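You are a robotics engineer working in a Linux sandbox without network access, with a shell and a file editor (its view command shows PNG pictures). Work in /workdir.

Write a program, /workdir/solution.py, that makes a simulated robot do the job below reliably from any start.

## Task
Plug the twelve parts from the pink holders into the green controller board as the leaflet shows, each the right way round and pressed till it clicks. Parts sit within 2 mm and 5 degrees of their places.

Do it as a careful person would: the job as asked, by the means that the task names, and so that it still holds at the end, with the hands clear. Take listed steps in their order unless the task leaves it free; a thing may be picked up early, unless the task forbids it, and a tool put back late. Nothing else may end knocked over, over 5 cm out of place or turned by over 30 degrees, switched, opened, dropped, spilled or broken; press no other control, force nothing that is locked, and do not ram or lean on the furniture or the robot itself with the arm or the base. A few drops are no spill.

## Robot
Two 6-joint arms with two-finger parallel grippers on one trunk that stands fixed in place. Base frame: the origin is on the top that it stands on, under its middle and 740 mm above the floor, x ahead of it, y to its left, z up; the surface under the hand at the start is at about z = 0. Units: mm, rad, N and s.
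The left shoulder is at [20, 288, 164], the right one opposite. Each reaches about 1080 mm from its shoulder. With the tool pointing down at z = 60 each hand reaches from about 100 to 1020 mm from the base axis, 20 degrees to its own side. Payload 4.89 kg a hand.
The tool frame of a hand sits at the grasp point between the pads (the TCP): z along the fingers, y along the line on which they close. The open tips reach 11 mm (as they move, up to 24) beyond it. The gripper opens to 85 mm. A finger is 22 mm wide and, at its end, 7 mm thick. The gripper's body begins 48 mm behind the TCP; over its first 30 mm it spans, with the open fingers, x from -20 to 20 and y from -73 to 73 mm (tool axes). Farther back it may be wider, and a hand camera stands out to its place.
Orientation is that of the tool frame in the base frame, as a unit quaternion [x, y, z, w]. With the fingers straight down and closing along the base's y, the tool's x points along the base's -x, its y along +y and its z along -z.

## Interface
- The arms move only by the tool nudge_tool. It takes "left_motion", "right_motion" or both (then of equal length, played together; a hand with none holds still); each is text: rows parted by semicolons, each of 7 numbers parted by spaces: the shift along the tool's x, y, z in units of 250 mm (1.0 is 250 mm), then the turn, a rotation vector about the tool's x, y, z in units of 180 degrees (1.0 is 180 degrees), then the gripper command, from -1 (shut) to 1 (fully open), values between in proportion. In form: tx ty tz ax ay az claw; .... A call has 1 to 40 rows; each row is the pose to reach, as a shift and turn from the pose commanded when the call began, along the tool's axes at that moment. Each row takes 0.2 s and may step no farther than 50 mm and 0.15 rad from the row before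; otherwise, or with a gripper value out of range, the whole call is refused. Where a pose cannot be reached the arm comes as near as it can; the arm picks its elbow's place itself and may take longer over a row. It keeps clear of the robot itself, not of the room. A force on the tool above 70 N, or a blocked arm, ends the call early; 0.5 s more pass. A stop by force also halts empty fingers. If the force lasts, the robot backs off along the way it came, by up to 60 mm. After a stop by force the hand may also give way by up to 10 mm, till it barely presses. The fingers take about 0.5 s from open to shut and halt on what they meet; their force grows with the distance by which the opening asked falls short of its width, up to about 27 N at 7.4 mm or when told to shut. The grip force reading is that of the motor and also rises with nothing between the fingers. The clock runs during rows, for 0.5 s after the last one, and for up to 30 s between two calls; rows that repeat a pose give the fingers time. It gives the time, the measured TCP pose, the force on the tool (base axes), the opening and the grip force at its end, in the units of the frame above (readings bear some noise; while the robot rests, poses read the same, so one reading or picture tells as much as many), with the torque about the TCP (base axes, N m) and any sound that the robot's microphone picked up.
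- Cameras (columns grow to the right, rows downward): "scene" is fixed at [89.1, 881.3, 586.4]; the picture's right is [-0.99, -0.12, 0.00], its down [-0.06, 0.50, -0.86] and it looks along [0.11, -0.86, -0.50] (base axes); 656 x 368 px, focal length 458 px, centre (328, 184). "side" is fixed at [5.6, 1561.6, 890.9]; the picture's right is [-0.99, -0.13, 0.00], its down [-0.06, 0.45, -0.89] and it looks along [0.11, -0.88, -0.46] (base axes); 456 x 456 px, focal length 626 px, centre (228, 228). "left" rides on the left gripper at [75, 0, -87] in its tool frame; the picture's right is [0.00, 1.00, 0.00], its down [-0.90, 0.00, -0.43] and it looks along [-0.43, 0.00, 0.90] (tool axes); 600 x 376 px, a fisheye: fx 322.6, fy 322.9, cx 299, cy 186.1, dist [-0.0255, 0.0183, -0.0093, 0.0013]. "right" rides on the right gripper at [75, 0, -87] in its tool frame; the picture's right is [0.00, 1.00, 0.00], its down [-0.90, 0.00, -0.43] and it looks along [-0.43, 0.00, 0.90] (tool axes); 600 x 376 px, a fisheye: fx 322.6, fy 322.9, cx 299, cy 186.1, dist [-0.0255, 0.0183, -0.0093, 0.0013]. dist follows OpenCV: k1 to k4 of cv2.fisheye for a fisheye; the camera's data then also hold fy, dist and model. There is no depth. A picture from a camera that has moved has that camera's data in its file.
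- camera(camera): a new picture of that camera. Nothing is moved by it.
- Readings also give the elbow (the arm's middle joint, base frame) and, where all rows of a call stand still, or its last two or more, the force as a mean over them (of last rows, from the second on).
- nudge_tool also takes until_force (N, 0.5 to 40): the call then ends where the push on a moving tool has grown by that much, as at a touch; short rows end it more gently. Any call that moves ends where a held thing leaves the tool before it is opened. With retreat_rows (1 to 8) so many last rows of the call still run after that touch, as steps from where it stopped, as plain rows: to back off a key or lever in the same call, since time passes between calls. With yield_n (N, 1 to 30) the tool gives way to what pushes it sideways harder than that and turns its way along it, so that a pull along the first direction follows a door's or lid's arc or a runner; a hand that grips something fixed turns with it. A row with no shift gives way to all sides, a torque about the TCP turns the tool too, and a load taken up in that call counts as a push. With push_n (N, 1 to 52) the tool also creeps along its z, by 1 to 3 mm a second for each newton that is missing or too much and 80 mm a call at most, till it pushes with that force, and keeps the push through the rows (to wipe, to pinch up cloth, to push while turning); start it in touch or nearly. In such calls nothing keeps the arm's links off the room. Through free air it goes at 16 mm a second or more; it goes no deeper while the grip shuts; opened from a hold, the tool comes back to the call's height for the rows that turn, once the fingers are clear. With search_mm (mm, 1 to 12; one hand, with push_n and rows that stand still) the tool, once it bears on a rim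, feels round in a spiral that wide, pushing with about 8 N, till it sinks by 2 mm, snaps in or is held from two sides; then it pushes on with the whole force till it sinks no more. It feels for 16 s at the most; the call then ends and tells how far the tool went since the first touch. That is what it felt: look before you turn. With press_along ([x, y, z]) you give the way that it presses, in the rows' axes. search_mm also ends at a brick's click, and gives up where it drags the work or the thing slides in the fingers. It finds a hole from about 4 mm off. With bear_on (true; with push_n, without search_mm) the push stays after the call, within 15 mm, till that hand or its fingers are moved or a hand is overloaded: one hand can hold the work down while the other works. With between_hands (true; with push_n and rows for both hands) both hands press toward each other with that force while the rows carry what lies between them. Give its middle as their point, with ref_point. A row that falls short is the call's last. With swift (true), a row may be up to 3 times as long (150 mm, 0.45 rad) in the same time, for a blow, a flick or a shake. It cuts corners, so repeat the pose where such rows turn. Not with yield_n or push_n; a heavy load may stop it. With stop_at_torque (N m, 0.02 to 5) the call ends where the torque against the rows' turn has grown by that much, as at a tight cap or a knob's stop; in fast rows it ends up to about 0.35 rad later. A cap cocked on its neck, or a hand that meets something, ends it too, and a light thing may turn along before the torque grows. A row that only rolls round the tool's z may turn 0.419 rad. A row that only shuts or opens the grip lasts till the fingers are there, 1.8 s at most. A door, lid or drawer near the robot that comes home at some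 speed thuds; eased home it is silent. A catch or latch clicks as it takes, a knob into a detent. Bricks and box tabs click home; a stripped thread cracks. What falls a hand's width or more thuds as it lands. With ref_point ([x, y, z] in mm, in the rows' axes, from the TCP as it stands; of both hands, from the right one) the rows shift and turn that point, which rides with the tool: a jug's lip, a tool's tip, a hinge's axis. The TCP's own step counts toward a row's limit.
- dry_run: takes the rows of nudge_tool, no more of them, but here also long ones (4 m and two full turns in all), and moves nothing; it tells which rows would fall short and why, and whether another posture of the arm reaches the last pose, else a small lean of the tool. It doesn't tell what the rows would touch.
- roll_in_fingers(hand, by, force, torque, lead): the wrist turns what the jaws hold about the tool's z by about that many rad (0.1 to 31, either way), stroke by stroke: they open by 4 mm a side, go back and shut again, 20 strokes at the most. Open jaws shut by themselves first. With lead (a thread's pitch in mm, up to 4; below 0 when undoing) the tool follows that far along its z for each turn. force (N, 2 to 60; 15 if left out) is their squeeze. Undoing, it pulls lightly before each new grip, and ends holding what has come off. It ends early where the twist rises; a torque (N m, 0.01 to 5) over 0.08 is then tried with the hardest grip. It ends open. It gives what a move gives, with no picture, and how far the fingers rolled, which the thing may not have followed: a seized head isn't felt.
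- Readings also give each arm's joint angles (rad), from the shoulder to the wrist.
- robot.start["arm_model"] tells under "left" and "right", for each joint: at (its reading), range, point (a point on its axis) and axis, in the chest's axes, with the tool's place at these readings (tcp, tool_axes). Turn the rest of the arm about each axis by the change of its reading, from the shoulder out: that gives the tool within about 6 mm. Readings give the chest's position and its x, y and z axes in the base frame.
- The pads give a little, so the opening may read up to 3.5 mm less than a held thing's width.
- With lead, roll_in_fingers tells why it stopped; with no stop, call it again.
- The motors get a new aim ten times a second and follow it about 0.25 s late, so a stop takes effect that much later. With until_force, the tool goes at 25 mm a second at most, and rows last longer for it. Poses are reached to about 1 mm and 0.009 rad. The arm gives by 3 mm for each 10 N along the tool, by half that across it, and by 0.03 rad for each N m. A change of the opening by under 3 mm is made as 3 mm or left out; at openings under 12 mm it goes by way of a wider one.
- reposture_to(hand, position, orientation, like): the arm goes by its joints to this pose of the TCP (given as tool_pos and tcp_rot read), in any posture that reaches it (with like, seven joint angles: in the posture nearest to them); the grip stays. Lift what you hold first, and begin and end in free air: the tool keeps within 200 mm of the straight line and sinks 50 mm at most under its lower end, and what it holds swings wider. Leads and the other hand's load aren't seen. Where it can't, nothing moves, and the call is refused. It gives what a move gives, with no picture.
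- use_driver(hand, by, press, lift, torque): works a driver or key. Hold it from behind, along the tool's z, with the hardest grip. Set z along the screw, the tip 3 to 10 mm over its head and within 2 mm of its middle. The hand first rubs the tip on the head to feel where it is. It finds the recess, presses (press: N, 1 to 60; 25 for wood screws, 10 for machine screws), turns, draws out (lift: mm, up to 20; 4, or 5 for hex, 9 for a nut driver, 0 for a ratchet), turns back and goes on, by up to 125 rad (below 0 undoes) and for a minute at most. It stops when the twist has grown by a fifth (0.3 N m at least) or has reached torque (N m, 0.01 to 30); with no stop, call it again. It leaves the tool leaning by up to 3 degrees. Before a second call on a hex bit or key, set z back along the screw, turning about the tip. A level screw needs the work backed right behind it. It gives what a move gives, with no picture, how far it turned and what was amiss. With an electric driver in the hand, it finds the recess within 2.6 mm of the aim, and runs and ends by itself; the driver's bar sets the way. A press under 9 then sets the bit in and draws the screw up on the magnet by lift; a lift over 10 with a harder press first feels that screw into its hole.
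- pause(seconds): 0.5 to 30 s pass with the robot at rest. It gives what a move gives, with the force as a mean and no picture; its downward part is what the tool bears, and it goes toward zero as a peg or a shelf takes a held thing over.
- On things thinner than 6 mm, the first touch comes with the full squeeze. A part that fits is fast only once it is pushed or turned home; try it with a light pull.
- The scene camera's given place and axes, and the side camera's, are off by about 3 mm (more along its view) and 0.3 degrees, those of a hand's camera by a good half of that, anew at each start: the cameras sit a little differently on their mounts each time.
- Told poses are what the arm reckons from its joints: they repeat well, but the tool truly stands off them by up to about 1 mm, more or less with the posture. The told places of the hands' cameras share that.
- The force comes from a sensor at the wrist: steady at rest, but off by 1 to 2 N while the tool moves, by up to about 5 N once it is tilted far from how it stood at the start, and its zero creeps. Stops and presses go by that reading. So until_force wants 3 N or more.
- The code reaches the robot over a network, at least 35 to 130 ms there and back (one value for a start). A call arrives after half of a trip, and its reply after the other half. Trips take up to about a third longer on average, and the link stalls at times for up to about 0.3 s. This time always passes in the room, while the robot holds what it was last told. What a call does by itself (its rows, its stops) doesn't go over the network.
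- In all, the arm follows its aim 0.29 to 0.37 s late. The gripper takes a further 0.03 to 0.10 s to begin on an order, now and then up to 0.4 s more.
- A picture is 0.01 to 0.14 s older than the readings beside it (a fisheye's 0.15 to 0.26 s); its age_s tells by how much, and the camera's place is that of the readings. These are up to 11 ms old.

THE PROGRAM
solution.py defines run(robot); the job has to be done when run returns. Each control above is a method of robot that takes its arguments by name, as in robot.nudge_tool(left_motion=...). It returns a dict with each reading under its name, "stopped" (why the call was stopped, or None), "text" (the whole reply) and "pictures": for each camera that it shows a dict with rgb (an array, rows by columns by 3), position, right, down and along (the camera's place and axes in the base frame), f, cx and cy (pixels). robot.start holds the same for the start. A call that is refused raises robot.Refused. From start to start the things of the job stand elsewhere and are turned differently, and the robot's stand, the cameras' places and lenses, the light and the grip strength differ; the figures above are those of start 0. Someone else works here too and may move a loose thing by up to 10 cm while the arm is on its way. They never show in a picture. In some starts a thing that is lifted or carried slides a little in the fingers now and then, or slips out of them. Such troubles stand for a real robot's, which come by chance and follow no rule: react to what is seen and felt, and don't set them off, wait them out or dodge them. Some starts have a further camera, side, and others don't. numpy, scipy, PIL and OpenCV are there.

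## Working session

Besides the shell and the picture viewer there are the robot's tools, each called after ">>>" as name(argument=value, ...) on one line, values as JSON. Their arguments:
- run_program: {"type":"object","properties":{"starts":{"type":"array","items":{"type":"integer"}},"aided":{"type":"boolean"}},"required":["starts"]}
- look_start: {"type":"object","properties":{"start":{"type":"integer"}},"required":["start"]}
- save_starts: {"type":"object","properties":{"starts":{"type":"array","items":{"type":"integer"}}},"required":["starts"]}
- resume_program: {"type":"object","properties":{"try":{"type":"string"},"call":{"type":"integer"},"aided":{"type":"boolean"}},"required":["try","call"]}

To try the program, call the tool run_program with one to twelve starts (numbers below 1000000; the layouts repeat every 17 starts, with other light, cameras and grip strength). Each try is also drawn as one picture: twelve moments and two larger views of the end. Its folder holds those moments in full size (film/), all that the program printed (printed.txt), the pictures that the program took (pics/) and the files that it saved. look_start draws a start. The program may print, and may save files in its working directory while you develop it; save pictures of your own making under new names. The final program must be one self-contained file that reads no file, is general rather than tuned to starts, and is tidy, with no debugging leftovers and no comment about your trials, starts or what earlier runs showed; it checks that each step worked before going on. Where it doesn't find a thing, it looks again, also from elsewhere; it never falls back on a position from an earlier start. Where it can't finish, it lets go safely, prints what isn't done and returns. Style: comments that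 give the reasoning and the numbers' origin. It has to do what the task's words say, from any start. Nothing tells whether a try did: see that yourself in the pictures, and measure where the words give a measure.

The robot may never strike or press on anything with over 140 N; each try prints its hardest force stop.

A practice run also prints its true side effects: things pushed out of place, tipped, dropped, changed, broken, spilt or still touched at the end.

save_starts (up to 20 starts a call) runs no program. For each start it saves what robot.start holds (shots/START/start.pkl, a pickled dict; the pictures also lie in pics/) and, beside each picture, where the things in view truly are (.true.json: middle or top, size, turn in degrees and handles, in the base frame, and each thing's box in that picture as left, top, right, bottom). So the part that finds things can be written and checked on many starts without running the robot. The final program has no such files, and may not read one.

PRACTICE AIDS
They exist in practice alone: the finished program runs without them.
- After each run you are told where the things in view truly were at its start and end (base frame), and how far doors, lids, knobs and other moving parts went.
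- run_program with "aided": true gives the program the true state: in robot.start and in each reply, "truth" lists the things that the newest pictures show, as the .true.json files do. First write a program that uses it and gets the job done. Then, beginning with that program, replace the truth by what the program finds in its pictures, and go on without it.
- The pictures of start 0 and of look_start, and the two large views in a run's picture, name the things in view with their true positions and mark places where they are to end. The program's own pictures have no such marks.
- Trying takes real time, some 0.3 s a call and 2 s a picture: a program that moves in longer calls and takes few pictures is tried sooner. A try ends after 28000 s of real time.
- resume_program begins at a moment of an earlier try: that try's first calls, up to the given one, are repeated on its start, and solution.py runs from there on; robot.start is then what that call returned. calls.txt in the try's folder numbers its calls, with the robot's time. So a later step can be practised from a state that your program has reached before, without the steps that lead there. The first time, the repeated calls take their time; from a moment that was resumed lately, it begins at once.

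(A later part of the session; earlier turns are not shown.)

```bash
cd /workdir; cat src/k_handling.py src/z_run.py dev/r_wrap.py dev/lib.py dev/build.py dev/fake.py dev/truth.py
```

```text
# ---------------------------------------------------------------- handling the parts

class Lost(Trouble):
    """The part isn't where it was thought to be."""


def in_tool_axes(tool, sizes):
    """The freedom, for Search.improve, of shifts and turns of these sizes along the tool's axes."""
    return np.kron(np.eye(2), tool[:3, :3]) * sizes


class Hand:
    """One arm's work on one part."""

    def __init__(self, scene, part, move):
        self.scene, self.cell, self.part, self.move, self.arm = scene, scene.cell, part, move, move.arm
        self.held = None      # the part's pose in the tool frame

    def come_over(self, tool, hover):
        self.cell.make_way(self.arm, joints_for(self.arm.side, np.array([tool, hover])))
        self.arm.go(hover)

    def pick(self):
        arm, part, move = self.arm, self.part, self.move
        self.come_over(part.pose @ move.grip, hover_over(part.pose @ move.grip))
        if arm.opening < 85:
            arm.set_opening(85)
        # A last look: the part may have been moved, and from here the arm's own errors are those of the grip.
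        search = Search(part.shape, [arm.look()], part.middle)
        where = search.improve(search.improve(part.pose[None], search.CLOSE, 1, LEVEL * 0.7), search.FINE, 1, LEVEL)[0]
        print(f'   hover c {search.certainty(where):.2f} {offset(part.pose, where).round(2)}')
        if search.certainty(where) < 0.15 or length(offset(part.pose, where) * (1, 1, 1, 30, 30, 30)) > 5:
            raise Lost(f'the {part.kind} has moved')
        part.pose = where
        tool = where @ move.grip
        part.examined = False
        part.failed.append(tool)
        arm.opening = move.width + 2 * move.play
        arm.slide(hover_over(tool, 30))
        arm.slide(hover_over(tool, 16))
        reply = arm.slide(tool, until_force=7)
        print('   down', offset(tool, arm.tool).round(2), reply['stopped'])
        if length(offset(tool, arm.tool)[:3]) > 2:
            raise Trouble(f'the fingers met something beside the {part.kind}')
        arm.set_opening(0)
        print(f'   gap {arm.gap:.1f} of {move.width} force', arm.reading('force'), arm.reading('grasp_force'))
        self.held = inverse(arm.tool) @ where
        self.held[1, 3] = inverse(move.grip)[1, 3]      # the pads have centred it
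        self.held[:3, :3] = move.grip[:3, :3].T
        self.check_grip()
        arm.load = place(self.held, part.shape.hull)
        lifted = shifted(arm.tool, HOVER * UP)
        arm.check_arrival(lifted, arm.slide(lifted, 10))
        self.check_grip()
        part.failed.clear()

    def check_grip(self):
        # The pads give, so the opening may read up to 3.5 mm less than the width.
        if not -4 < self.arm.gap - self.move.width < 2.5:
            raise Lost(f'the fingers stand {self.arm.gap:.0f} mm apart, which is not the {self.part.kind}')

    def measure_hold(self, view):
        """Finds how the part sits in the fingers: it may have slid along the pads or turned between them."""
        shape, tool = self.part.shape, self.arm.tool
        expected = tool @ self.held
        spreads = np.array([3, 0.6, 1.5, 0.02, 0.08, 0.2 if shape.is_round else 0.02])

        def prior(poses):
            between = inverse(tool) @ poses
            shift = (place(between, shape.middle[None]) - place(self.held, shape.middle[None]))[:, 0]
            twist = Rotation.from_matrix(between[:, :3, :3] @ self.held[:3, :3].T).as_rotvec()
            return -0.025 * np.log1p((np.c_[shift, twist] / spreads) ** 2).sum(1)

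        search = Search(shape, [view], place(expected, shape.middle[None])[0], prior)
        freedom = in_tool_axes(tool, (1, 0.4, 1, 0.2, 1, 1 if shape.is_round else 0.3))
        steps = search.random.normal(0, 1, (300, 6)) * spreads * (1.5, 0.5, 3, 0.5, 2.5, 0.7) @ np.kron(np.eye(2), tool[:3, :3]).T
        poses = np.r_[expected[None], search.distinct(stepped(expected, shape.middle, steps), search.CLOSE, 15)]
        where = search.improve(search.improve(poses, search.CLOSE, 4, freedom), search.FINE, 1, freedom)[0]
        before, self.held = self.held, inverse(tool) @ where
        print(f'   held c {search.certainty(where):.2f}', (place(self.held, shape.middle[None]) - place(before, shape.middle[None]))[0].round(2),
              np.degrees(Rotation.from_matrix(self.held[:3, :3] @ before[:3, :3].T).as_rotvec()).round(1))
        if search.certainty(where) < 0.12:
            raise Trouble(f"the {self.part.kind} isn't seen in the fingers")

    def carry(self, goal):
        """Brings the part over the goal, and returns a view from there."""
        tool = goal @ inverse(self.held)
        self.come_over(tool, shifted(tool, HOVER * UP))
        self.check_grip()
        self.part.pose = goal
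        self.arm.slide(shifted(tool, 20 * UP))
        view = self.arm.look()
        self.measure_hold(view)
        view.cover(place(self.arm.tool @ self.held, self.part.shape.hull), 3)
        return view

    def let_go(self, play):
        arm = self.arm
        self.part.pose = arm.tool @ self.held
        arm.set_opening(self.move.width + 2 * play)
        self.held, arm.load = None, np.zeros((0, 3))
        arm.slide(hover_over(arm.tool), 10)

    def set_down(self):
        arm, goal = self.arm, self.move.goal
        self.carry(goal)
        tool = goal @ inverse(self.held)
        arm.slide(shifted(tool, 6 * UP))
        reply = arm.slide(shifted(tool, -3 * UP), 1.5, until_force=4)
        print('   set down', (arm.tool[:3, 3] - tool[:3, 3]).round(1), reply['stopped'])
        self.let_go(5)

    def plug(self, index):
        arm, scene, part = self.arm, self.scene, self.part
        view = self.carry(self.move.goal)
        near = length(RIM_POINTS[:, :2] - SOCKETS[index][1:]) < 85
        near &= ~np.isin(RIM_OWNERS, [other.index for other in scene.plugged])
        for other in scene.plugged:
            view.cover(place(other.pose, other.shape.hull), 2)
        board, share = fit_board([view], scene.board, (1, 1, 0.1, 0.002), use=near, reaches=(4, 3, 2, 1.5))
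        print(f'   board {share:.2f}', offset(scene.board, board).round(2))
        seat = board @ inverse(scene.board) @ self.move.goal
        tool = seat @ inverse(self.held)
        entry = SHAFT_TOP - RIM_TOP if part.kind == 'knob' else part.shape.bottom
        arm.slide(shifted(tool, (entry + 2.5) * UP))
        print('   aim', offset(tool, arm.tool).round(2))
        reply = arm.play([arm.tool] * 5, push_n=30, search_mm=3, press_along=list(-tool[2, :3]))
        print('   push', (arm.tool[:3, 3] - tool[:3, 3]).round(2), arm.reading('force'), reply.get('sound'), reply['stopped'])
        print('   ', [line for line in reply['text'].split('\n') if not line.startswith(('left_', 'right_', 'chest', 'time'))])
        self.let_go(3.5)
        part.index, part.pose, part.examined = index, seat, True
        return True


# ---------------------------------------------------------------- the job

def step(scene, index):
    """One pick for the socket; True once its part is plugged in."""
    kind = SOCKETS[index][0]
    seats = scene.seats(index)
    part = min((part for part in scene.loose if part.kind == kind), key=lambda part: length(part.middle - seats[0, :3, 3]))
    if not part.examined and not scene.examine(part):
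        raise Lost(f'no {kind} there')
    scene.map_heights(without=part)
    move = plan_move(scene.cell, part, seats, scene.free_spots(seats[0, :3, 3]))
    print(f'   move {move.arm.name} cost {move.cost:.1f} plugs {move.plugs} width {move.width} play {move.play}',
          'lean %.0f' % np.degrees(np.arccos(-move.grip[2, 2])), 'tilt %.0f' % np.degrees(np.arccos(-(part.pose @ move.grip)[2, 2].clip(-1, 1))))
    hand = Hand(scene, part, move)
    hand.pick()
    if move.plugs:
        hand.plug(index)
        scene.loose.remove(part)
        scene.plugged.append(part)
    else:
        hand.set_down()
    scene.map_heights()
    return move.plugs


def run(robot):
    scene = Scene(Cell(robot))
    scene.first_look()
    views = scene.survey()
    scene.map_heights()
    scene.find(views + scene.measure_board(views))
    print('found', [(part.kind, *part.middle.round().tolist(), round(float(part.certainty), 2)) for part in scene.loose])
    for index in range(len(SOCKETS)):
        print(SOCKETS[index], scene.cell.readings['time_s'])
        for _ in range(4):
            try:
                if step(scene, index):
                    break
            except Trouble as trouble:
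                print('TROUBLE', trouble)
                for arm in scene.cell.arms:
                    if arm.tool[2, 3] < 70:
                        arm.set_opening(arm.gap + 8)
                        arm.load = np.zeros((0, 3))
                        arm.slide(shifted(arm.tool, 60 * UP))


import pickle, time, resource, builtins, sys, traceback
np.set_printoptions(precision=2, suppress=True, linewidth=200)
_out=open('out.txt','w')
def print(*a): 
    builtins.print(f'[{len(Logged.log)-1}]',*a,file=_out,flush=True)
class Logged:
    """dev: records every call"""
    log=[]
    def __init__(s, robot):
        s.r=robot; s.start=robot.start; s.Refused=robot.Refused; s.f=open('log.pkl','wb'); s.add('start',{},robot.start)
    def add(s,name,k,r):
        s.log.append(0); r=dict(r)
        if name not in('start','camera'): r.pop('pictures',None)
        pickle.dump((name+':'+'/'.join(f.name for f in traceback.extract_stack()[-8:-2] if f.name not in('act','play','run','_run','<module>')),k,r),s.f); s.f.flush()
    def __getattr__(s, name):
        f=getattr(s.r,name)
        def call(**k):
            r=f(**k); s.add(name,k,r); return r
        return call
_run=run
def run(robot):
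    t0=time.time()
    try: _run(Logged(robot))
    except BaseException: print(traceback.format_exc()); raise
    finally: print('real',round(time.time()-t0),'cpu',round(time.process_time()),'MB',resource.getrusage(0).ru_maxrss//1024)
import glob, pickle, sys, time, os, re
for _f in sorted(glob.glob('/workdir/src/[a-y]_*.py')):
    exec(compile(open(_f).read(), _f, 'exec'))
np.set_printoptions(precision=2, suppress=True, linewidth=200)
sys.path.insert(0, '/workdir/dev')
def show(name, ims, cols=None, scale=1):
    ims=[cv2.resize(np.clip(i,0,255).astype(np.uint8),None,fx=scale,fy=scale,interpolation=cv2.INTER_CUBIC if scale>1 else cv2.INTER_AREA) if scale!=1 else np.clip(i,0,255).astype(np.uint8) for i in ims]
    ims=[np.dstack([i]*3) if i.ndim==2 else i for i in ims]
    cols=cols or len(ims)
    h=max(i.shape[0] for i in ims); w=max(i.shape[1] for i in ims)
    ims=[cv2.copyMakeBorder(i,0,h-i.shape[0],0,w-i.shape[1],0) for i in ims]
    while len(ims)%cols: ims.append(ims[0]*0)
    cv2.imwrite('/workdir/v/'+name+'.png',np.vstack([np.hstack(ims[i:i+cols]) for i in range(0,len(ims),cols)])[:,:,::-1])
class Replay:
    """stands in for the robot: gives the readings of a log"""
    class Refused(Exception): pass
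    def __init__(s,log): s.start=log[0][2]
def load_views(run, mounts=None):
    """(tag, arm, view, truth) for each picture of a logged run"""
    log=pickle.load(open(f'/workdir/runs/{run}/log.pkl','rb')); rob=Replay(log); cell=Cell(rob); out=[]
    for tag,k,r in log:
        if 'left_tool_pos' in r: cell.readings=r
        for name,pic in r.get('pictures',{}).items():
            if name in SIDES:
                arm=next(a for a in cell.arms if a.name==name)
                rob.camera=lambda camera,r=r: r
                v=arm.look(); v.tool=arm.tool; v.gap=arm.gap
            else:
                v=View(pic); cell.mask_robot(v)
            v.tag=tag; v.name=name; v.truth=r.get('truth'); out.append(v)
    return cell,out
def ortho(v,G):
    px=v.project(G); return sample(v.rgb,px), v.shows(px)&((G-v.eye)@v.pose[:3,2]>0)
from truth import NAMES
def crop(v,c,size=50,px=200,up=None):
    """virtual pinhole view at point c"""
    z=unit(c-v.eye); x=unit(np.cross(z,up if up is not None else -v.pose[:3,1])); y=np.cross(z,x)
    g=(np.arange(px)-px/2+.5)*size/px
    G=c+g[None,:,None]*x+g[:,None,None]*y; p=v.project(G).astype(np.float32)
    return cv2.remap(v.rgb,p[...,0],p[...,1],cv2.INTER_CUBIC), (lambda P: (lambda Q: np.stack([Q@x,Q@y],-1)*px/size+px/2-.5)(v.eye+(P-v.eye)*(length(c-v.eye)/((P-v.eye)@z))[...,None]-c))
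def part_sets(V):
    out={}
    for v in V:
        m=re.search(r'part (\w+) (-?\d+) (-?\d+)',v.tag)
        if m:
            c=np.array([float(m[2]),float(m[3])]); T=[t for t in v.truth if t['name'] in NAMES and length(t['centre'][:2]-c)<6]
            e=out.setdefault(m[0],[m[1],None,[]]); e[2].append(v)
            if T: e[1]=T[0]
    return [e for e in out.values() if e[1]]
RUNS=['015_start%d'%s for s in (18,19,24,26,31,33)]
def prepared(run, verbose=False):
    cell,V=load_views(run); b=Bench(); casts={}
    for v in V:
        if v.name=='side': continue
        casts[v.name]=balance(v,casts.get(v.name))
        if 'part' not in v.tag and 'board' not in v.tag: b.add(v)
    g=[T for T in b.rectangles(b.green,BOARD_HALF) if T[0,3]<600][0]
    B=[v for v in V if 'board' in v.tag]; T=rough_board(min(B,key=lambda v:length(v.eye-g[:3,3])),g)
    B+=[v for v in V if 'survey' in v.tag]
    T,share=fit_board(B,T,(5,5,.3,.03),[a.mount for a in cell.arms],reaches=(5,4,3,2,2,1.5,1.5))
    if verbose:
        print(run,T[:3,3],np.degrees(np.arctan2(T[1,0],T[0,0])).round(2),round(share,2),*[a.mount*(1,1,1,57.3,57.3,57.3) for a in cell.arms])
        print('   ',*[ (lambda r:f'{v.name[0]} {offset(T,r[0])[[0,1]]} {r[1]:.2f}')(fit_board([v],T,(3,3,.01,.01))) for v in B[:6]])
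    b.board=T; b.update(); return cell,V,b
def fatten(v):
    if not hasattr(v,'smooth'):
        v.rgb=v.rgb.astype(np.float32); v.smooth=cv2.GaussianBlur(v.rgb,(0,0),0.7); v.colours=(log_colours(v.smooth)+v.cast).astype(np.float32)
    return v
def dataset(run):
    return pickle.load(open(f'/tmp/{run}.pkl','rb'))
def overlay(v,shape,T,c,size=52,px=200):
    im,pr=crop(v,c,size,px); im=im.clip(0,255).astype(np.uint8).copy()
    s=((v.eye-place(T,shape.middle[None])[0])@T[:3,:3]@SIGHTS.T).argmax()
    for p in pr(place(T,shape.edge_points[shape.edge_weights[s]>0])): cv2.circle(im,tuple(np.rint(p*4).astype(int)),2,(0,255,255),-1,cv2.LINE_AA,2)
    m=(shape.top_weights[s]>0)&(np.abs(shape.pattern)>.62)
    for p in pr(place(T,shape.top_points[m])).astype(int):
        if 0<=p.min() and p.max()<px: im[p[1],p[0]]=(255,0,255)
    return im
def describe(T): return np.degrees(np.arctan2(T[1,0],T[0,0])), np.degrees(np.arccos(T[2,2].clip(-1,1)))
import glob, sys
# usage: build.py [extra dev file ...]  -> solution.py
parts=[open(f).read() for f in sorted(glob.glob('/workdir/src/[a-z]_*.py'))]
parts+=[open(f).read() for f in sys.argv[1:]]
open('/workdir/solution.py','w').write(''.join(parts))
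exec(open('/workdir/solution.py').read())
np.set_printoptions(precision=2, suppress=True, linewidth=200)
class Fake:
    class Refused(Exception): pass
    def __init__(s,S):
        s.start=pickle.load(open(f'/workdir/shots/{S}/start.pkl','rb')); import truth; s.start['truth']=truth.things(S); s.r=dict(s.start); s.n=0
    def nudge_tool(s,**k):
        s.r=dict(s.r); s.n+=1
        for h,side in SIDES.items():
            if h+'_motion' in k:
                rows=np.array([r.split() for r in k[h+'_motion'].split(';')],float); assert len(rows)<=40
                T0=pose(Rotation.from_quat(s.r[h+'_tcp_rot']).as_matrix(),s.r[h+'_tool_pos']); Tp=T0
                for r in rows:
                    T=nudged(T0,r[:6]*(250,250,250,np.pi,np.pi,np.pi)); d=offset(Tp,T); assert length(d[:3])<50 and length(d[3:])<.15,d; Tp=T
                s.r[h+'_tool_pos']=T[:3,3]; s.r[h+'_tcp_rot']=Rotation.from_matrix(T[:3,:3]).as_quat(); s.r[h+'_joint angles']=np.insert(joints_for(side,T),2,0)
                s.r[h+'_finger_gap']=(rows[-1,6]+1)*42.5; s.r['time_s']+=len(rows)*.2+.5
        return s.r
    def camera(s,camera): return {'pictures':s.start['pictures']}
if __name__=='__main__':
    import sys,os; os.chdir('/tmp')
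    for S in sys.argv[1:]: run(Fake(S))
import json, glob, numpy as np
NAMES={'radio card':'radio','processor module':'cpu','display module':'display','buzzer':'buzzer','motor driver':'motor','tilt sensor':'tilt','speed knob':'knob','terminal block':'terminal','fuse':'fuse','relay':'relay'}
def things(S):
    out=[]
    for f in glob.glob(f'/workdir/shots/{S}/pics/*.true.json'):
        for t in json.load(open(f))['things']:
            if not any(t['name']==u['name'] and t.get('centre')==u.get('centre') for u in out): out.append(t)
    return out
def parts(S): return [t for t in things(S) if t['name'] in NAMES]
if __name__=='__main__':
  for S in range(17):
    P=parts(S); s=[]
    for t in P:
        c=np.array(t['centre']); r=min(np.hypot(c[0]-60,c[1]-420),np.hypot(c[0]-60,c[1]+420))
        if r<250 or t['tilt'] or t['foot_top_z'][0]>1 or np.hypot(*c[:2])<150: s.append(f"{NAMES[t['name']]}({c[0]:.0f},{c[1]:.0f}) r{r:.0f} t{t['tilt']} z{t['foot_top_z'][0]:.0f}")
    print(S,len(P),'; '.join(s))
    print('    ',[(t['name'][:10],t['centre'][:2],t['yaw']) for t in things(S) if 'older' in t['name'] or 'controller' in t['name']])
```

```bash
cd /workdir; ls runs/017_start1; cut -c1-230 runs/017_start1/out.txt | head -150
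```

```text
calls.txt
film
film.png
log.pkl
out.txt
pics
printed.txt
solution.py
[41] found [('cpu', 501.0, 151.0, 9.0, 0.56), ('relay', 200.0, -394.0, 13.0, 0.46), ('knob', 387.0, -266.0, 8.0, 0.44), ('terminal', 144.0, 218.0, 11.0, 0.42), ('display', 260.0, -235.0, 11.0, 0.4), ('tilt', 111.0, -44.0, 8.0, 0.3
[41] ('radio', -87, 53) 82.9
[45]    examine radio n2 [259.1  50.9  13.1] z 0.98 c 0.29 lead 0.27
[45]    move left cost 2.2 plugs True width 20.0 play 5.0 lean 0 tilt 11
[49]    hover c 0.33 [-0.7  -0.05  0.    0.   -0.   -0.01]
[52]    down [-0.24 -0.03 -0.1   0.   -0.    0.  ] None
[53]    gap 19.9 of 20.0 force [-0.1 -0.4  0.5] 27.0
[57]    held c 0.44 [ 1.15  0.13 -1.08] [ 0.1  0.  -0. ]
[57]    board 0.54 [ 0.55  0.3  -0.    0.    0.   -0.  ]
[58]    aim [-0.14 -0.44 -9.01 -0.    0.   -0.  ]
[59]    push [-1.36  0.25  2.01] [-0.3 -0.3  0.6] None stopped in row 5 (left hand): it sank and bears again, or is held from two sides; the commanded pose is now the measured one
[59]     ["left joints allow a turn about the tool's z of: [3.665, -2.269]", 'the left tool went since the first touch: [-1.3, 0.8, -6.5]', 'head pan, tilt: [-0.028, 1.129]', 'heard: snap', 'stopped in row 5 (left hand): it sank a
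[61] ('cpu', -29, 53) 138.3
[66]    examine cpu n2 [500.7 150.1   9. ] z 1.00 c 0.80 lead 0.54
[66]    move left cost 2.2 plugs True width 30.0 play 5.0 lean 0 tilt 0
[68]    hover c 0.73 [-0.39  0.29 -0.    0.   -0.   -0.01]
[71]    down [ 0.17  0.7  -0.5   0.01 -0.   -0.01] None
[72]    gap 30.0 of 30.0 force [ 0.  -0.1  0.5] 26.6
[77]    held c 0.13 [-1.15  0.47  0.53] [ 0.2 -0.7 -0.1]
[77]    board 0.47 [-0.16  0.25  0.    0.    0.    0.  ]
[78]    aim [ 0.48 -0.1  -8.75  0.   -0.   -0.01]
[79]    push [-0.27  0.13 -1.75] [-0.1 -0.1 -0.3] None stopped in row 5 (left hand): it sank and bears again, or is held from two sides; the commanded pose is now the measured one
[79]     ["left joints allow a turn about the tool's z of: [5.411, -0.698]", 'the left tool went since the first touch: [-0.4, -0.3, -6.3]', 'head pan, tilt: [-0.028, 1.129]', 'heard: snap', 'stopped in row 5 (left hand): it sank 
[81] ('display', 29, 53) 181.4
[87]    examine display n2 [ 260.7 -234.8   12.7] z 0.95 c 0.46 lead 0.15
[87]    move left cost 4.2 plugs True width 38.0 play 5.0 lean 8 tilt 10
[89]    hover c 0.55 [ 0.11  0.08  0.02 -0.    0.   -0.  ]
[92]    down [-0.11  0.22  0.33  0.    0.   -0.  ] None
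[93]    gap 37.9 of 38.0 force [0.  0.3 0.4] 27.1
[97]    held c 0.44 [-0.16 -0.07  0.66] [ 0.7 -2.1  0. ]
[97]    board 0.54 [0.43 0.46 0.   0.   0.   0.  ]
[98]    aim [-1.33  0.06 -9.33 -0.    0.    0.  ]
[99]    push [ 0.36 -0.14 -2.38] [0.4 0.3 0. ] None stopped in row 5 (left hand): it sank and bears again, or is held from two sides; the commanded pose is now the measured one
[99]     ["left joints allow a turn about the tool's z of: [3.84, -2.094]", 'the left tool went since the first touch: [-0.2, 0.1, -7.2]', 'head pan, tilt: [-0.028, 1.129]', 'heard: snap', 'stopped in row 5 (left hand): it sank an
[101] ('buzzer', 87, 53) 219.2
[107]    examine buzzer n2 [144.9 -76.1  12. ] z -0.03 c 0.36 lead 0.71
[110]    examine buzzer n3 [144.8 -76.4  12. ] z -0.04 c 0.35 lead 0.67
[110]    move right cost 15.2 plugs False width 24.0 play 5.0 lean 90 tilt 6
[115]    hover c 0.33 [ 0.43  1.32  0.84 -0.    0.    0.  ]
[118]    down [-0.19  0.11  0.42  0.   -0.    0.  ] None
[119]    gap 23.5 of 24.0 force [ 0.7  0.1 -0.1] 26.5
[124]    held c 0.31 [-0.91 -0.41  3.01] [-0.  -0.4 -1.3]
[126]    set down [-0.1  0.1 -3. ] None
[133]    examine buzzer n2 [ 425.1 -465.8   12.7] z -0.02 c 0.41 lead 0.72
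[135]    examine buzzer n3 [ 425.1 -465.8   12.1] z 0.02 c 0.41 lead 0.71
[135]    move right cost 15.1 plugs False width 24.0 play 5.0 lean 90 tilt 5
[137]    hover c 0.41 [-0.16 -0.29  0.23 -0.02  0.01 -0.  ]
[140]    down [-0.05  0.12  0.81  0.   -0.   -0.  ] None
[141]    gap 23.5 of 24.0 force [-0.2 -0.1 -0.3] 27.2
[145]    held c 0.33 [-3.05  0.76  3.53] [ 0.3 -0.6 -1.4]
[147]    set down [-0.1  0.1 -3.1] None
[155]    examine buzzer n2 [ 420.7 -471.1   11.5] z 0.02 c 0.37 lead 0.67
[157]    examine buzzer n3 [ 419.9 -471.    12.3] z 0.01 c 0.39 lead 0.73
[157]    move right cost 10.6 plugs False width 24.0 play 5.0 lean 60 tilt 30
[160]    hover c 0.50 [-0.36 -0.34 -0.21  0.02 -0.02  0.  ]
[163]    down [-0.22 -0.3  -0.23 -0.   -0.    0.  ] None
[164]    gap 23.5 of 24.0 force [ 2.2 -0.2 -0.2] 26.1
[170]    held c 0.48 [-1.06 -0.36  0.61] [ 0.2 -1.  -0.9]
[172]    set down [-0.4  0.3 -2.5] None
[180]    examine buzzer n2 [579.9 240.9  10.3] z 1.00 c 0.51 lead 0.18
[180]    move left cost 2.1 plugs True width 24.0 play 5.0 lean 0 tilt 0
[184]    hover c 0.58 [-0.21  1.56 -0.   -0.    0.    0.01]
[187]    down [-0.44 -0.2   0.06  0.    0.   -0.  ] None
[188]    gap 23.5 of 24.0 force [-0.3  0.2  0.5] 26.9
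[193]    held c 0.28 [-1.    0.2   1.26] [ 0.2  0.4 -0.8]
[193]    board 0.46 [-0.02  0.36  0.    0.    0.    0.  ]
[194]    aim [-0.25  0.34 -9.04  0.    0.    0.  ]
[195]    push [ 0.85 -0.55 -5.86] [ 0.9 -0.9  1.1] None stopped in row 5 (left hand): it sank and bears again, or is held from two sides; the commanded pose is now the measured one
[195]     ["left joints allow a turn about the tool's z of: [4.363, -1.745]", 'the left tool went since the first touch: [0.1, -0.8, -5.8]', 'head pan, tilt: [-0.028, 1.129]', 'stopped in row 5 (left hand): it sank and bears again
[197] ('tilt', -29, 3) 412.1
[203]    examine tilt n2 [110.8 -45.5   8.4] z 1.00 c 0.61 lead 0.26
[203]    move right cost 4.3 plugs True width 22.0 play 5.0 lean 8 tilt 8
[208]    hover c 0.43 [-1.02 -1.22 -0.    0.   -0.    0.01]
[211]    down [ 0.2   0.37 -0.06  0.   -0.01 -0.  ] None
[212]    gap 22.1 of 22.0 force [-0.1 -0.1  0.5] 26.4
[216]    held c 0.21 [-0.37 -0.71  0.04] [ 0.2 -0.3  0. ]
[216]    board 0.57 [-0.44 -0.4   0.    0.    0.    0.  ]
[217]    aim [-1.54 -0.1  -9.35 -0.    0.   -0.  ]
[218]    push [-0.79  0.93 -0.53] [-0.7 -0.8  1.3] None stopped in row 5 (right hand): it sank and bears again, or is held from two sides; the commanded pose is now the measured one
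[218]     ["right joints allow a turn about the tool's z of: [5.585, -0.524]", 'the right tool went since the first touch: [-0.3, 0.9, -1.3]', 'head pan, tilt: [-0.028, 1.129]', 'heard: snap', 'stopped in row 5 (right hand): it sa
[220] ('knob', 29, 3) 458.9
[226]    examine knob n2 [ 372.  -255.8    8.6] z 1.00 c 0.33 lead 0.18
[226]    move left cost 1.7 plugs True width 21.8 play 5.0 lean 0 tilt 0
[230]    hover c 0.63 [-1.06  0.02 -0.   -0.   -0.    0.03]
[233]    down [-0.27  0.03 -0.22  0.01  0.    0.  ] None
[234]    gap 22.1 of 21.8 force [-0.6  0.   0.5] 27.3
[239]    held c 0.20 [-2.97  0.22  1.61] [-0.1 -0.7  2.5]
[239]    board 0.49 [ 0.04  0.09  0.    0.    0.   -0.  ]
[240]    aim [  0.44  -0.52 -11.55   0.    -0.     0.  ]
[241]    push [-1.64 -0.13 -7.54] [ 0.9 -1.   1.3] None stopped in row 5 (left hand): it sank and bears again, or is held from two sides; the commanded pose is now the measured one
[241]     ["left joints allow a turn about the tool's z of: [0.349, -5.585]", 'the left tool went since the first touch: [-1.9, -0.2, -14.9]', 'head pan, tilt: [-0.028, 1.129]', 'heard: snap', 'stopped in row 5 (left hand): it san
[243] ('motor', -87, 3) 506.0
[249]    examine motor n2 [364.3  64.3  12.3] z 0.47 c 0.51 lead 0.29
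[251]    examine motor n3 [364.3  64.5  12.5] z 0.47 c 0.46 lead 0.38
[251]    move left cost 6.1 plugs True width 28.0 play 5.0 lean 8 tilt 54
[254]    hover c 0.46 [ 0.25  0.3   0.48  0.   -0.   -0.  ]
[257]    down [ 0.55  0.16  0.18  0.   -0.   -0.  ] None
[258]    gap 28.1 of 28.0 force [ 0.5 -0.5  0.5] 26.6
[259] TROUBLE the left hand stopped 0 mm short (stopped in row 6 (left hand): the held thing left the tool; the commanded pose is now the measured one)
[265]    examine motor n2 [376.1  71.9  11. ] z 0.00 c 0.36 lead 0.23
[268]    examine motor n3 [376.   71.9  11. ] z 0.00 c 0.36 lead 0.27
[268]    move right cost 14.2 plugs False width 28.0 play 5.0 lean 30 tilt 60
[272]    hover c 0.47 [-0.   -0.63  0.6  -0.    0.    0.  ]
[275]    down [ 0.1  -0.22  0.65 -0.   -0.    0.  ] None
[276]    gap 28.1 of 28.0 force [-3.5 -2.1 -0.1] 26.4
[281]    held c 0.26 [-2.06  0.38  2.59] [ 0.1 -2.1  0. ]
[283]    set down [-0.1  0.2 -0. ] stopped in row 7 (right hand): the force on the tool changed by as much as was asked; the commanded pose now lies on the row's line, as far along as the tool got
[292]    examine motor n2 [ 164.3 -142.6   12. ] z 1.00 c 0.50 lead 0.31
[292]    move left cost 2.1 plugs True width 28.0 play 5.0 lean 0 tilt 0
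[296]    hover c 0.49 [-0.3   0.72 -0.    0.   -0.   -0.  ]
[299]    down [-0.03 -0.02 -0.33  0.    0.   -0.  ] None
[300]    gap 28.1 of 28.0 force [ 0.7 -0.7  1. ] 27.2
[304]    held c 0.29 [ 1.29 -0.43 -0.75] [-1.2  0.2 -0.3]
[304]    board 0.51 [ 0.43  0.2   0.    0.    0.   -0.  ]
[305]    aim [-0.39 -0.01 -8.76 -0.   -0.    0.  ]
[306]    push [-0.22 -0.06  0.66] [0.8 0.2 1.6] None stopped in row 5 (left hand): it sank and bears again, or is held from two sides; the commanded pose is now the measured one
[306]     ["left joints allow a turn about the tool's z of: [2.094, -3.84]", 'the left tool went since the first touch: [-0.3, 0.3, -5.5]', 'head pan, tilt: [-0.028, 1.129]', 'heard: snap', 'stopped in row 5 (left hand): it sank a
[308] ('motor', 87, 3) 637.4
[314]    examine motor n2 [ 422.8 -470.5   12. ] z 1.00 c 0.47 lead 0.27
[314]    move right cost 2.1 plugs True width 28.0 play 5.0 lean 0 tilt 0
[317]    hover c 0.52 [ 1.37 -0.76  0.    0.   -0.   -0.  ]
[320]    down [ 0.21 -0.75 -0.13 -0.    0.01 -0.01] None
[321]    gap 28.1 of 28.0 force [0.  0.1 0.3] 26.7
[326]    held c 0.39 [ 1.71 -1.24 -0.2 ] [-0.3 -2.8 -0.1]
[326]    board 0.59 [-0.15 -0.28 -0.    0.    0.   -0.  ]
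[327]    aim [ 1.2  -0.29 -8.95 -0.   -0.    0.  ]
[328]    push [ 0.26  0.27 -0.1 ] [ 0.2  0.8 -0.8] None stopped in row 5 (right hand): it sank and bears again, or is held from two sides; the commanded pose is now the measured one
[328]     ["right joints allow a turn about the tool's z of: [1.047, -4.887]", 'the right tool went since the first touch: [0.3, 0.0, -1.6]', 'head pan, tilt: [-0.028, 1.129]', 'heard: snap', 'stopped in row 5 (right hand): it san
[330] ('fuse', -29, -47) 687.3
[336]    examine fuse n2 [180.3 312.5  20.2] z -1.00 c 0.43 lead 0.01
[339]    examine fuse n3 [180.1 312.3  13.3] z 1.00 c 0.34 lead 0.03
[343]    examine fuse n4 [180.4 312.4  13.3] z 1.00 c 0.33 lead 0.03
[343]    move right cost 2.9 plugs True width 28.8 play 5.0 lean 8 tilt 8
[346]    hover c 0.52 [-0.3   0.19  0.    0.   -0.    0.01]
[349]    down [-0.55 -0.15  0.27  0.    0.    0.  ] None
[350]    gap 28.8 of 28.8 force [0.  0.1 1.1] 26.5
[354]    held c 0.33 [ 1.37 -0.03  7.38] [ 0.  -4.5  0.2]
[354]    board 0.61 [-0.11 -0.03 -0.    0.    0.   -0.  ]
[355]    aim [-0.45  0.7  -9.25 -0.    0.   -0.  ]
[356]    push [ 2.19 -0.1  -3.54] [-0.7  0.   1.7] None stopped in row 5 (right hand): it sank and bears again, or is held from two sides; the commanded pose is now the measured one
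[356]     ["right joints allow a turn about the tool's z of: [2.269, -3.665]", 'the right tool went since the first touch: [1.9, -1.2, -8.6]', 'head pan, tilt: [-0.028, 1.129]', 'heard: snap', 'stopped in row 5 (right hand): it sa
[358] ('relay', 29, -47) 747.2
[364]    examine relay n2 [ 199.5 -393.2   14.3] z 1.00 c 0.56 lead 0.19
[364]    move left cost 6.0 plugs False width 17.0 play 5.0 lean 22 tilt 22
[370]    hover c 0.51 [-0.09  1.13 -0.   -0.   -0.   -0.02]
[373]    down [-0.32 -0.14 -0.2  -0.    0.    0.01] None
[374]    gap 16.8 of 17.0 force [ 0.5 -0.1  1.5] 26.9
[376] TROUBLE the left hand stopped 121 mm short (stopped in row 12 (left hand): the held thing left the tool; the commanded pose is now the measured one)
[383]    examine relay n2 [ 170.9 -402.    34.3] z -0.99 c 0.00 lead -0.06
[383] TROUBLE no relay there
```

```bash
cd /workdir; ls runs/017_start1/film; ls runs/*.png 2>/dev/null | tail -5; ls /tmp/*.pkl; du -sh runs; df -h /workdir /tmp; python dev/truth.py
```

```text
00_0s.png
01_37s.png
02_65s.png
03_125s.png
04_163s.png
05_234s.png
06_294s.png
07_409s.png
08_508s.png
09_700s.png
10_821s.png
11_937s.png
/tmp/015_start18.pkl
/tmp/015_start19.pkl
/tmp/015_start24.pkl
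/tmp/015_start26.pkl
/tmp/015_start31.pkl
/tmp/015_start33.pkl
/tmp/fits0.pkl
/tmp/fits3.pkl
/tmp/log.pkl
992M	runs
Filesystem      Size  Used Avail Use% Mounted on
/dev/vda        252G  2.9G   79G   4% /
/dev/vda        252G  2.9G   79G   4% /
0 10 display(209,-319) r180 t0 z10; buzzer(215,-405) r156 t0 z0; motor(269,373) r214 t90 z0; terminal(145,23) r406 t0 z0; relay(130,-201) r230 t0 z10
     [('controller', [525.0, 47.0], -96.0), ('module hol', [245.0, 260.0], -90.0)]
1 12 radio(260,50) r421 t12 z-1; display(261,-235) r273 t18 z-1; buzzer(145,-76) r354 t91 z-4; motor(365,65) r468 t63 z-3; tilt(111,-45) r378 t0 z0; terminal(145,217) r220 t0 z0; fuse(181,311) r163 t0 z0; relay(201,-394) r143 t0 z0
     [('controller', [543.0, -160.0], -96.0), ('module hol', [295.0, 160.0], -90.0)]
2 12 radio(328,-335) r281 t90 z0; cpu(105,-196) r228 t0 z0; buzzer(97,-783) r365 t91 z-4; motor(177,-282) r181 t0 z0; tilt(57,-272) r148 t0 z0; knob(190,-615) r234 t0 z0; terminal(173,-495) r136 t0 z0; relay(250,-713) r349 t0 z10; terminal(339,-635) r352 t90 z0
     [('module hol', [295.0, -740.0], -90.0)]
3 12 radio(162,241) r206 t0 z0; buzzer(304,-332) r259 t0 z10; knob(115,-89) r336 t0 z0; terminal(273,-236) r281 t90 z0
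     [('controller', [581.0, -5.0], -100.0), ('module hol', [295.0, 160.0], -90.0), ('module hol', [278.0, -351.0], -93.0)]
4 12 tilt(259,290) r238 t0 z0; knob(75,-128) r292 t0 z0; motor(237,-463) r182 t0 z0; fuse(340,272) r317 t90 z0; terminal(174,-365) r127 t0 z0
     [('controller', [571.0, -189.0], -99.0)]
5 11 radio(259,400) r200 t90 z0; buzzer(400,-198) r406 t91 z-4; motor(383,-274) r354 t90 z0; terminal(182,312) r163 t0 z10; fuse(300,348) r251 t0 z10
     [('controller', [584.0, 32.0], -97.0), ('module hol', [291.0, -233.0], -92.0)]
6 12 radio(223,89) r369 t0 z10; display(138,-561) r161 t0 z0; buzzer(261,-562) r246 t0 z0; motor(118,210) r218 t0 z0; relay(133,-202) r230 t0 z0; terminal(86,-287) r136 t0 z0
     [('controller', [576.0, -150.0], -90.0), ('module hol', [282.0, 68.0], -88.0), ('module hol', [295.0, -440.0], -90.0)]
7 12 radio(240,298) r217 t0 z0; display(349,-241) r340 t63 z-3; buzzer(197,-240) r226 t91 z-4; motor(152,216) r224 t0 z0; terminal(171,291) r170 t0 z0; relay(397,-425) r337 t90 z0
     [('controller', [581.0, -22.0], -87.0), ('module hol', [295.0, -340.0], -90.0)]
8 12 radio(289,99) r394 t14 z-1; cpu(168,342) r133 t0 z0; buzzer(144,-120) r312 t91 z-4; motor(47,114) r306 t0 z0; tilt(57,210) r210 t0 z0; motor(243,-231) r263 t0 z10; fuse(134,-38) r389 t0 z0; terminal(321,-203) r339 t90 z0
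     [('controller', [516.0, -85.0], -88.0), ('module hol', [245.0, -290.0], -90.0), ('module hol', [245.0, 210.0], -90.0)]
9 12 radio(301,103) r398 t52 z-4; display(266,-457) r209 t0 z0; motor(131,18) r408 t0 z0; fuse(63,195) r225 t0 z0; relay(71,-302) r119 t0 z0; terminal(115,-71) r353 t0 z0
     [('controller', [523.0, -6.0], -100.0), ('module hol', [245.0, -290.0], -90.0)]
10 12 radio(368,169) r397 t90 z0; cpu(98,96) r326 t0 z0; motor(230,183) r292 t0 z10; knob(145,-264) r178 t0 z0; motor(200,-276) r201 t0 z0; terminal(195,41) r402 t90 z0
     [('controller', [532.0, 118.0], -96.0), ('module hol', [295.0, -240.0], -90.0), ('module hol', [288.0, 264.0], -95.0)]
11 12 radio(189,292) r182 t0 z10; cpu(220,207) r266 t11 z-1; buzzer(274,-334) r231 t0 z0; tilt(80,263) r158 t0 z0; knob(130,-285) r152 t0 z0; relay(215,-318) r186 t0 z0; terminal(152,27) r404 t90 z0
     [('controller', [540.0, 15.0], -82.0), ('module hol', [245.0, -190.0], -90.0)]
12 12 radio(143,290) r154 t0 z0; buzzer(194,-2) r439 t91 z-2; tilt(171,374) r120 t0 z0; knob(285,-201) r314 t0 z10; fuse(201,92) r357 t90 z0; relay(275,-282) r255 t0 z10; terminal(146,-264) r178 t0 z0
     [('controller', [586.0, 83.0], -85.0)]
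13 12 display(247,-351) r199 t0 z10; buzzer(264,-437) r205 t0 z0; motor(248,352) r200 t0 z0; knob(90,-229) r193 t0 z0; terminal(71,129) r291 t0 z0
     [('controller', [538.0, 31.0], -100.0)]
14 12 cpu(74,231) r190 t0 z0; buzzer(195,-284) r192 t180 z0; motor(335,-233) r333 t63 z-3; knob(241,-374) r187 t0 z10; motor(231,-484) r183 t0 z0; terminal(436,-17) r551 t180 z0
     [('controller', [570.0, -167.0], -89.0), ('module hol', [295.0, -340.0], -90.0), ('module hol', [295.0, 160.0], -90.0)]
15 12 radio(255,390) r197 t0 z0; cpu(118,67) r358 t0 z0; buzzer(349,-270) r326 t0 z10; relay(445,-243) r424 t90 z0; terminal(173,-245) r208 t0 z0
     [('controller', [588.0, 87.0], -86.0), ('module hol', [295.0, 260.0], -90.0), ('module hol', [343.0, -230.0], -96.0)]
16 12 cpu(319,106) r407 t28 z-2; buzzer(439,-277) r405 t91 z-4; motor(169,307) r157 t0 z0; knob(427,-121) r473 t90 z-4; motor(279,-352) r229 t0 z10; terminal(250,131) r346 t0 z10; fuse(265,345) r218 t0 z0; terminal(140,-190) r244 t0 z0
     [('controller', [563.0, -5.0], -94.0), ('module hol', [285.0, -331.0], -86.0)]
```

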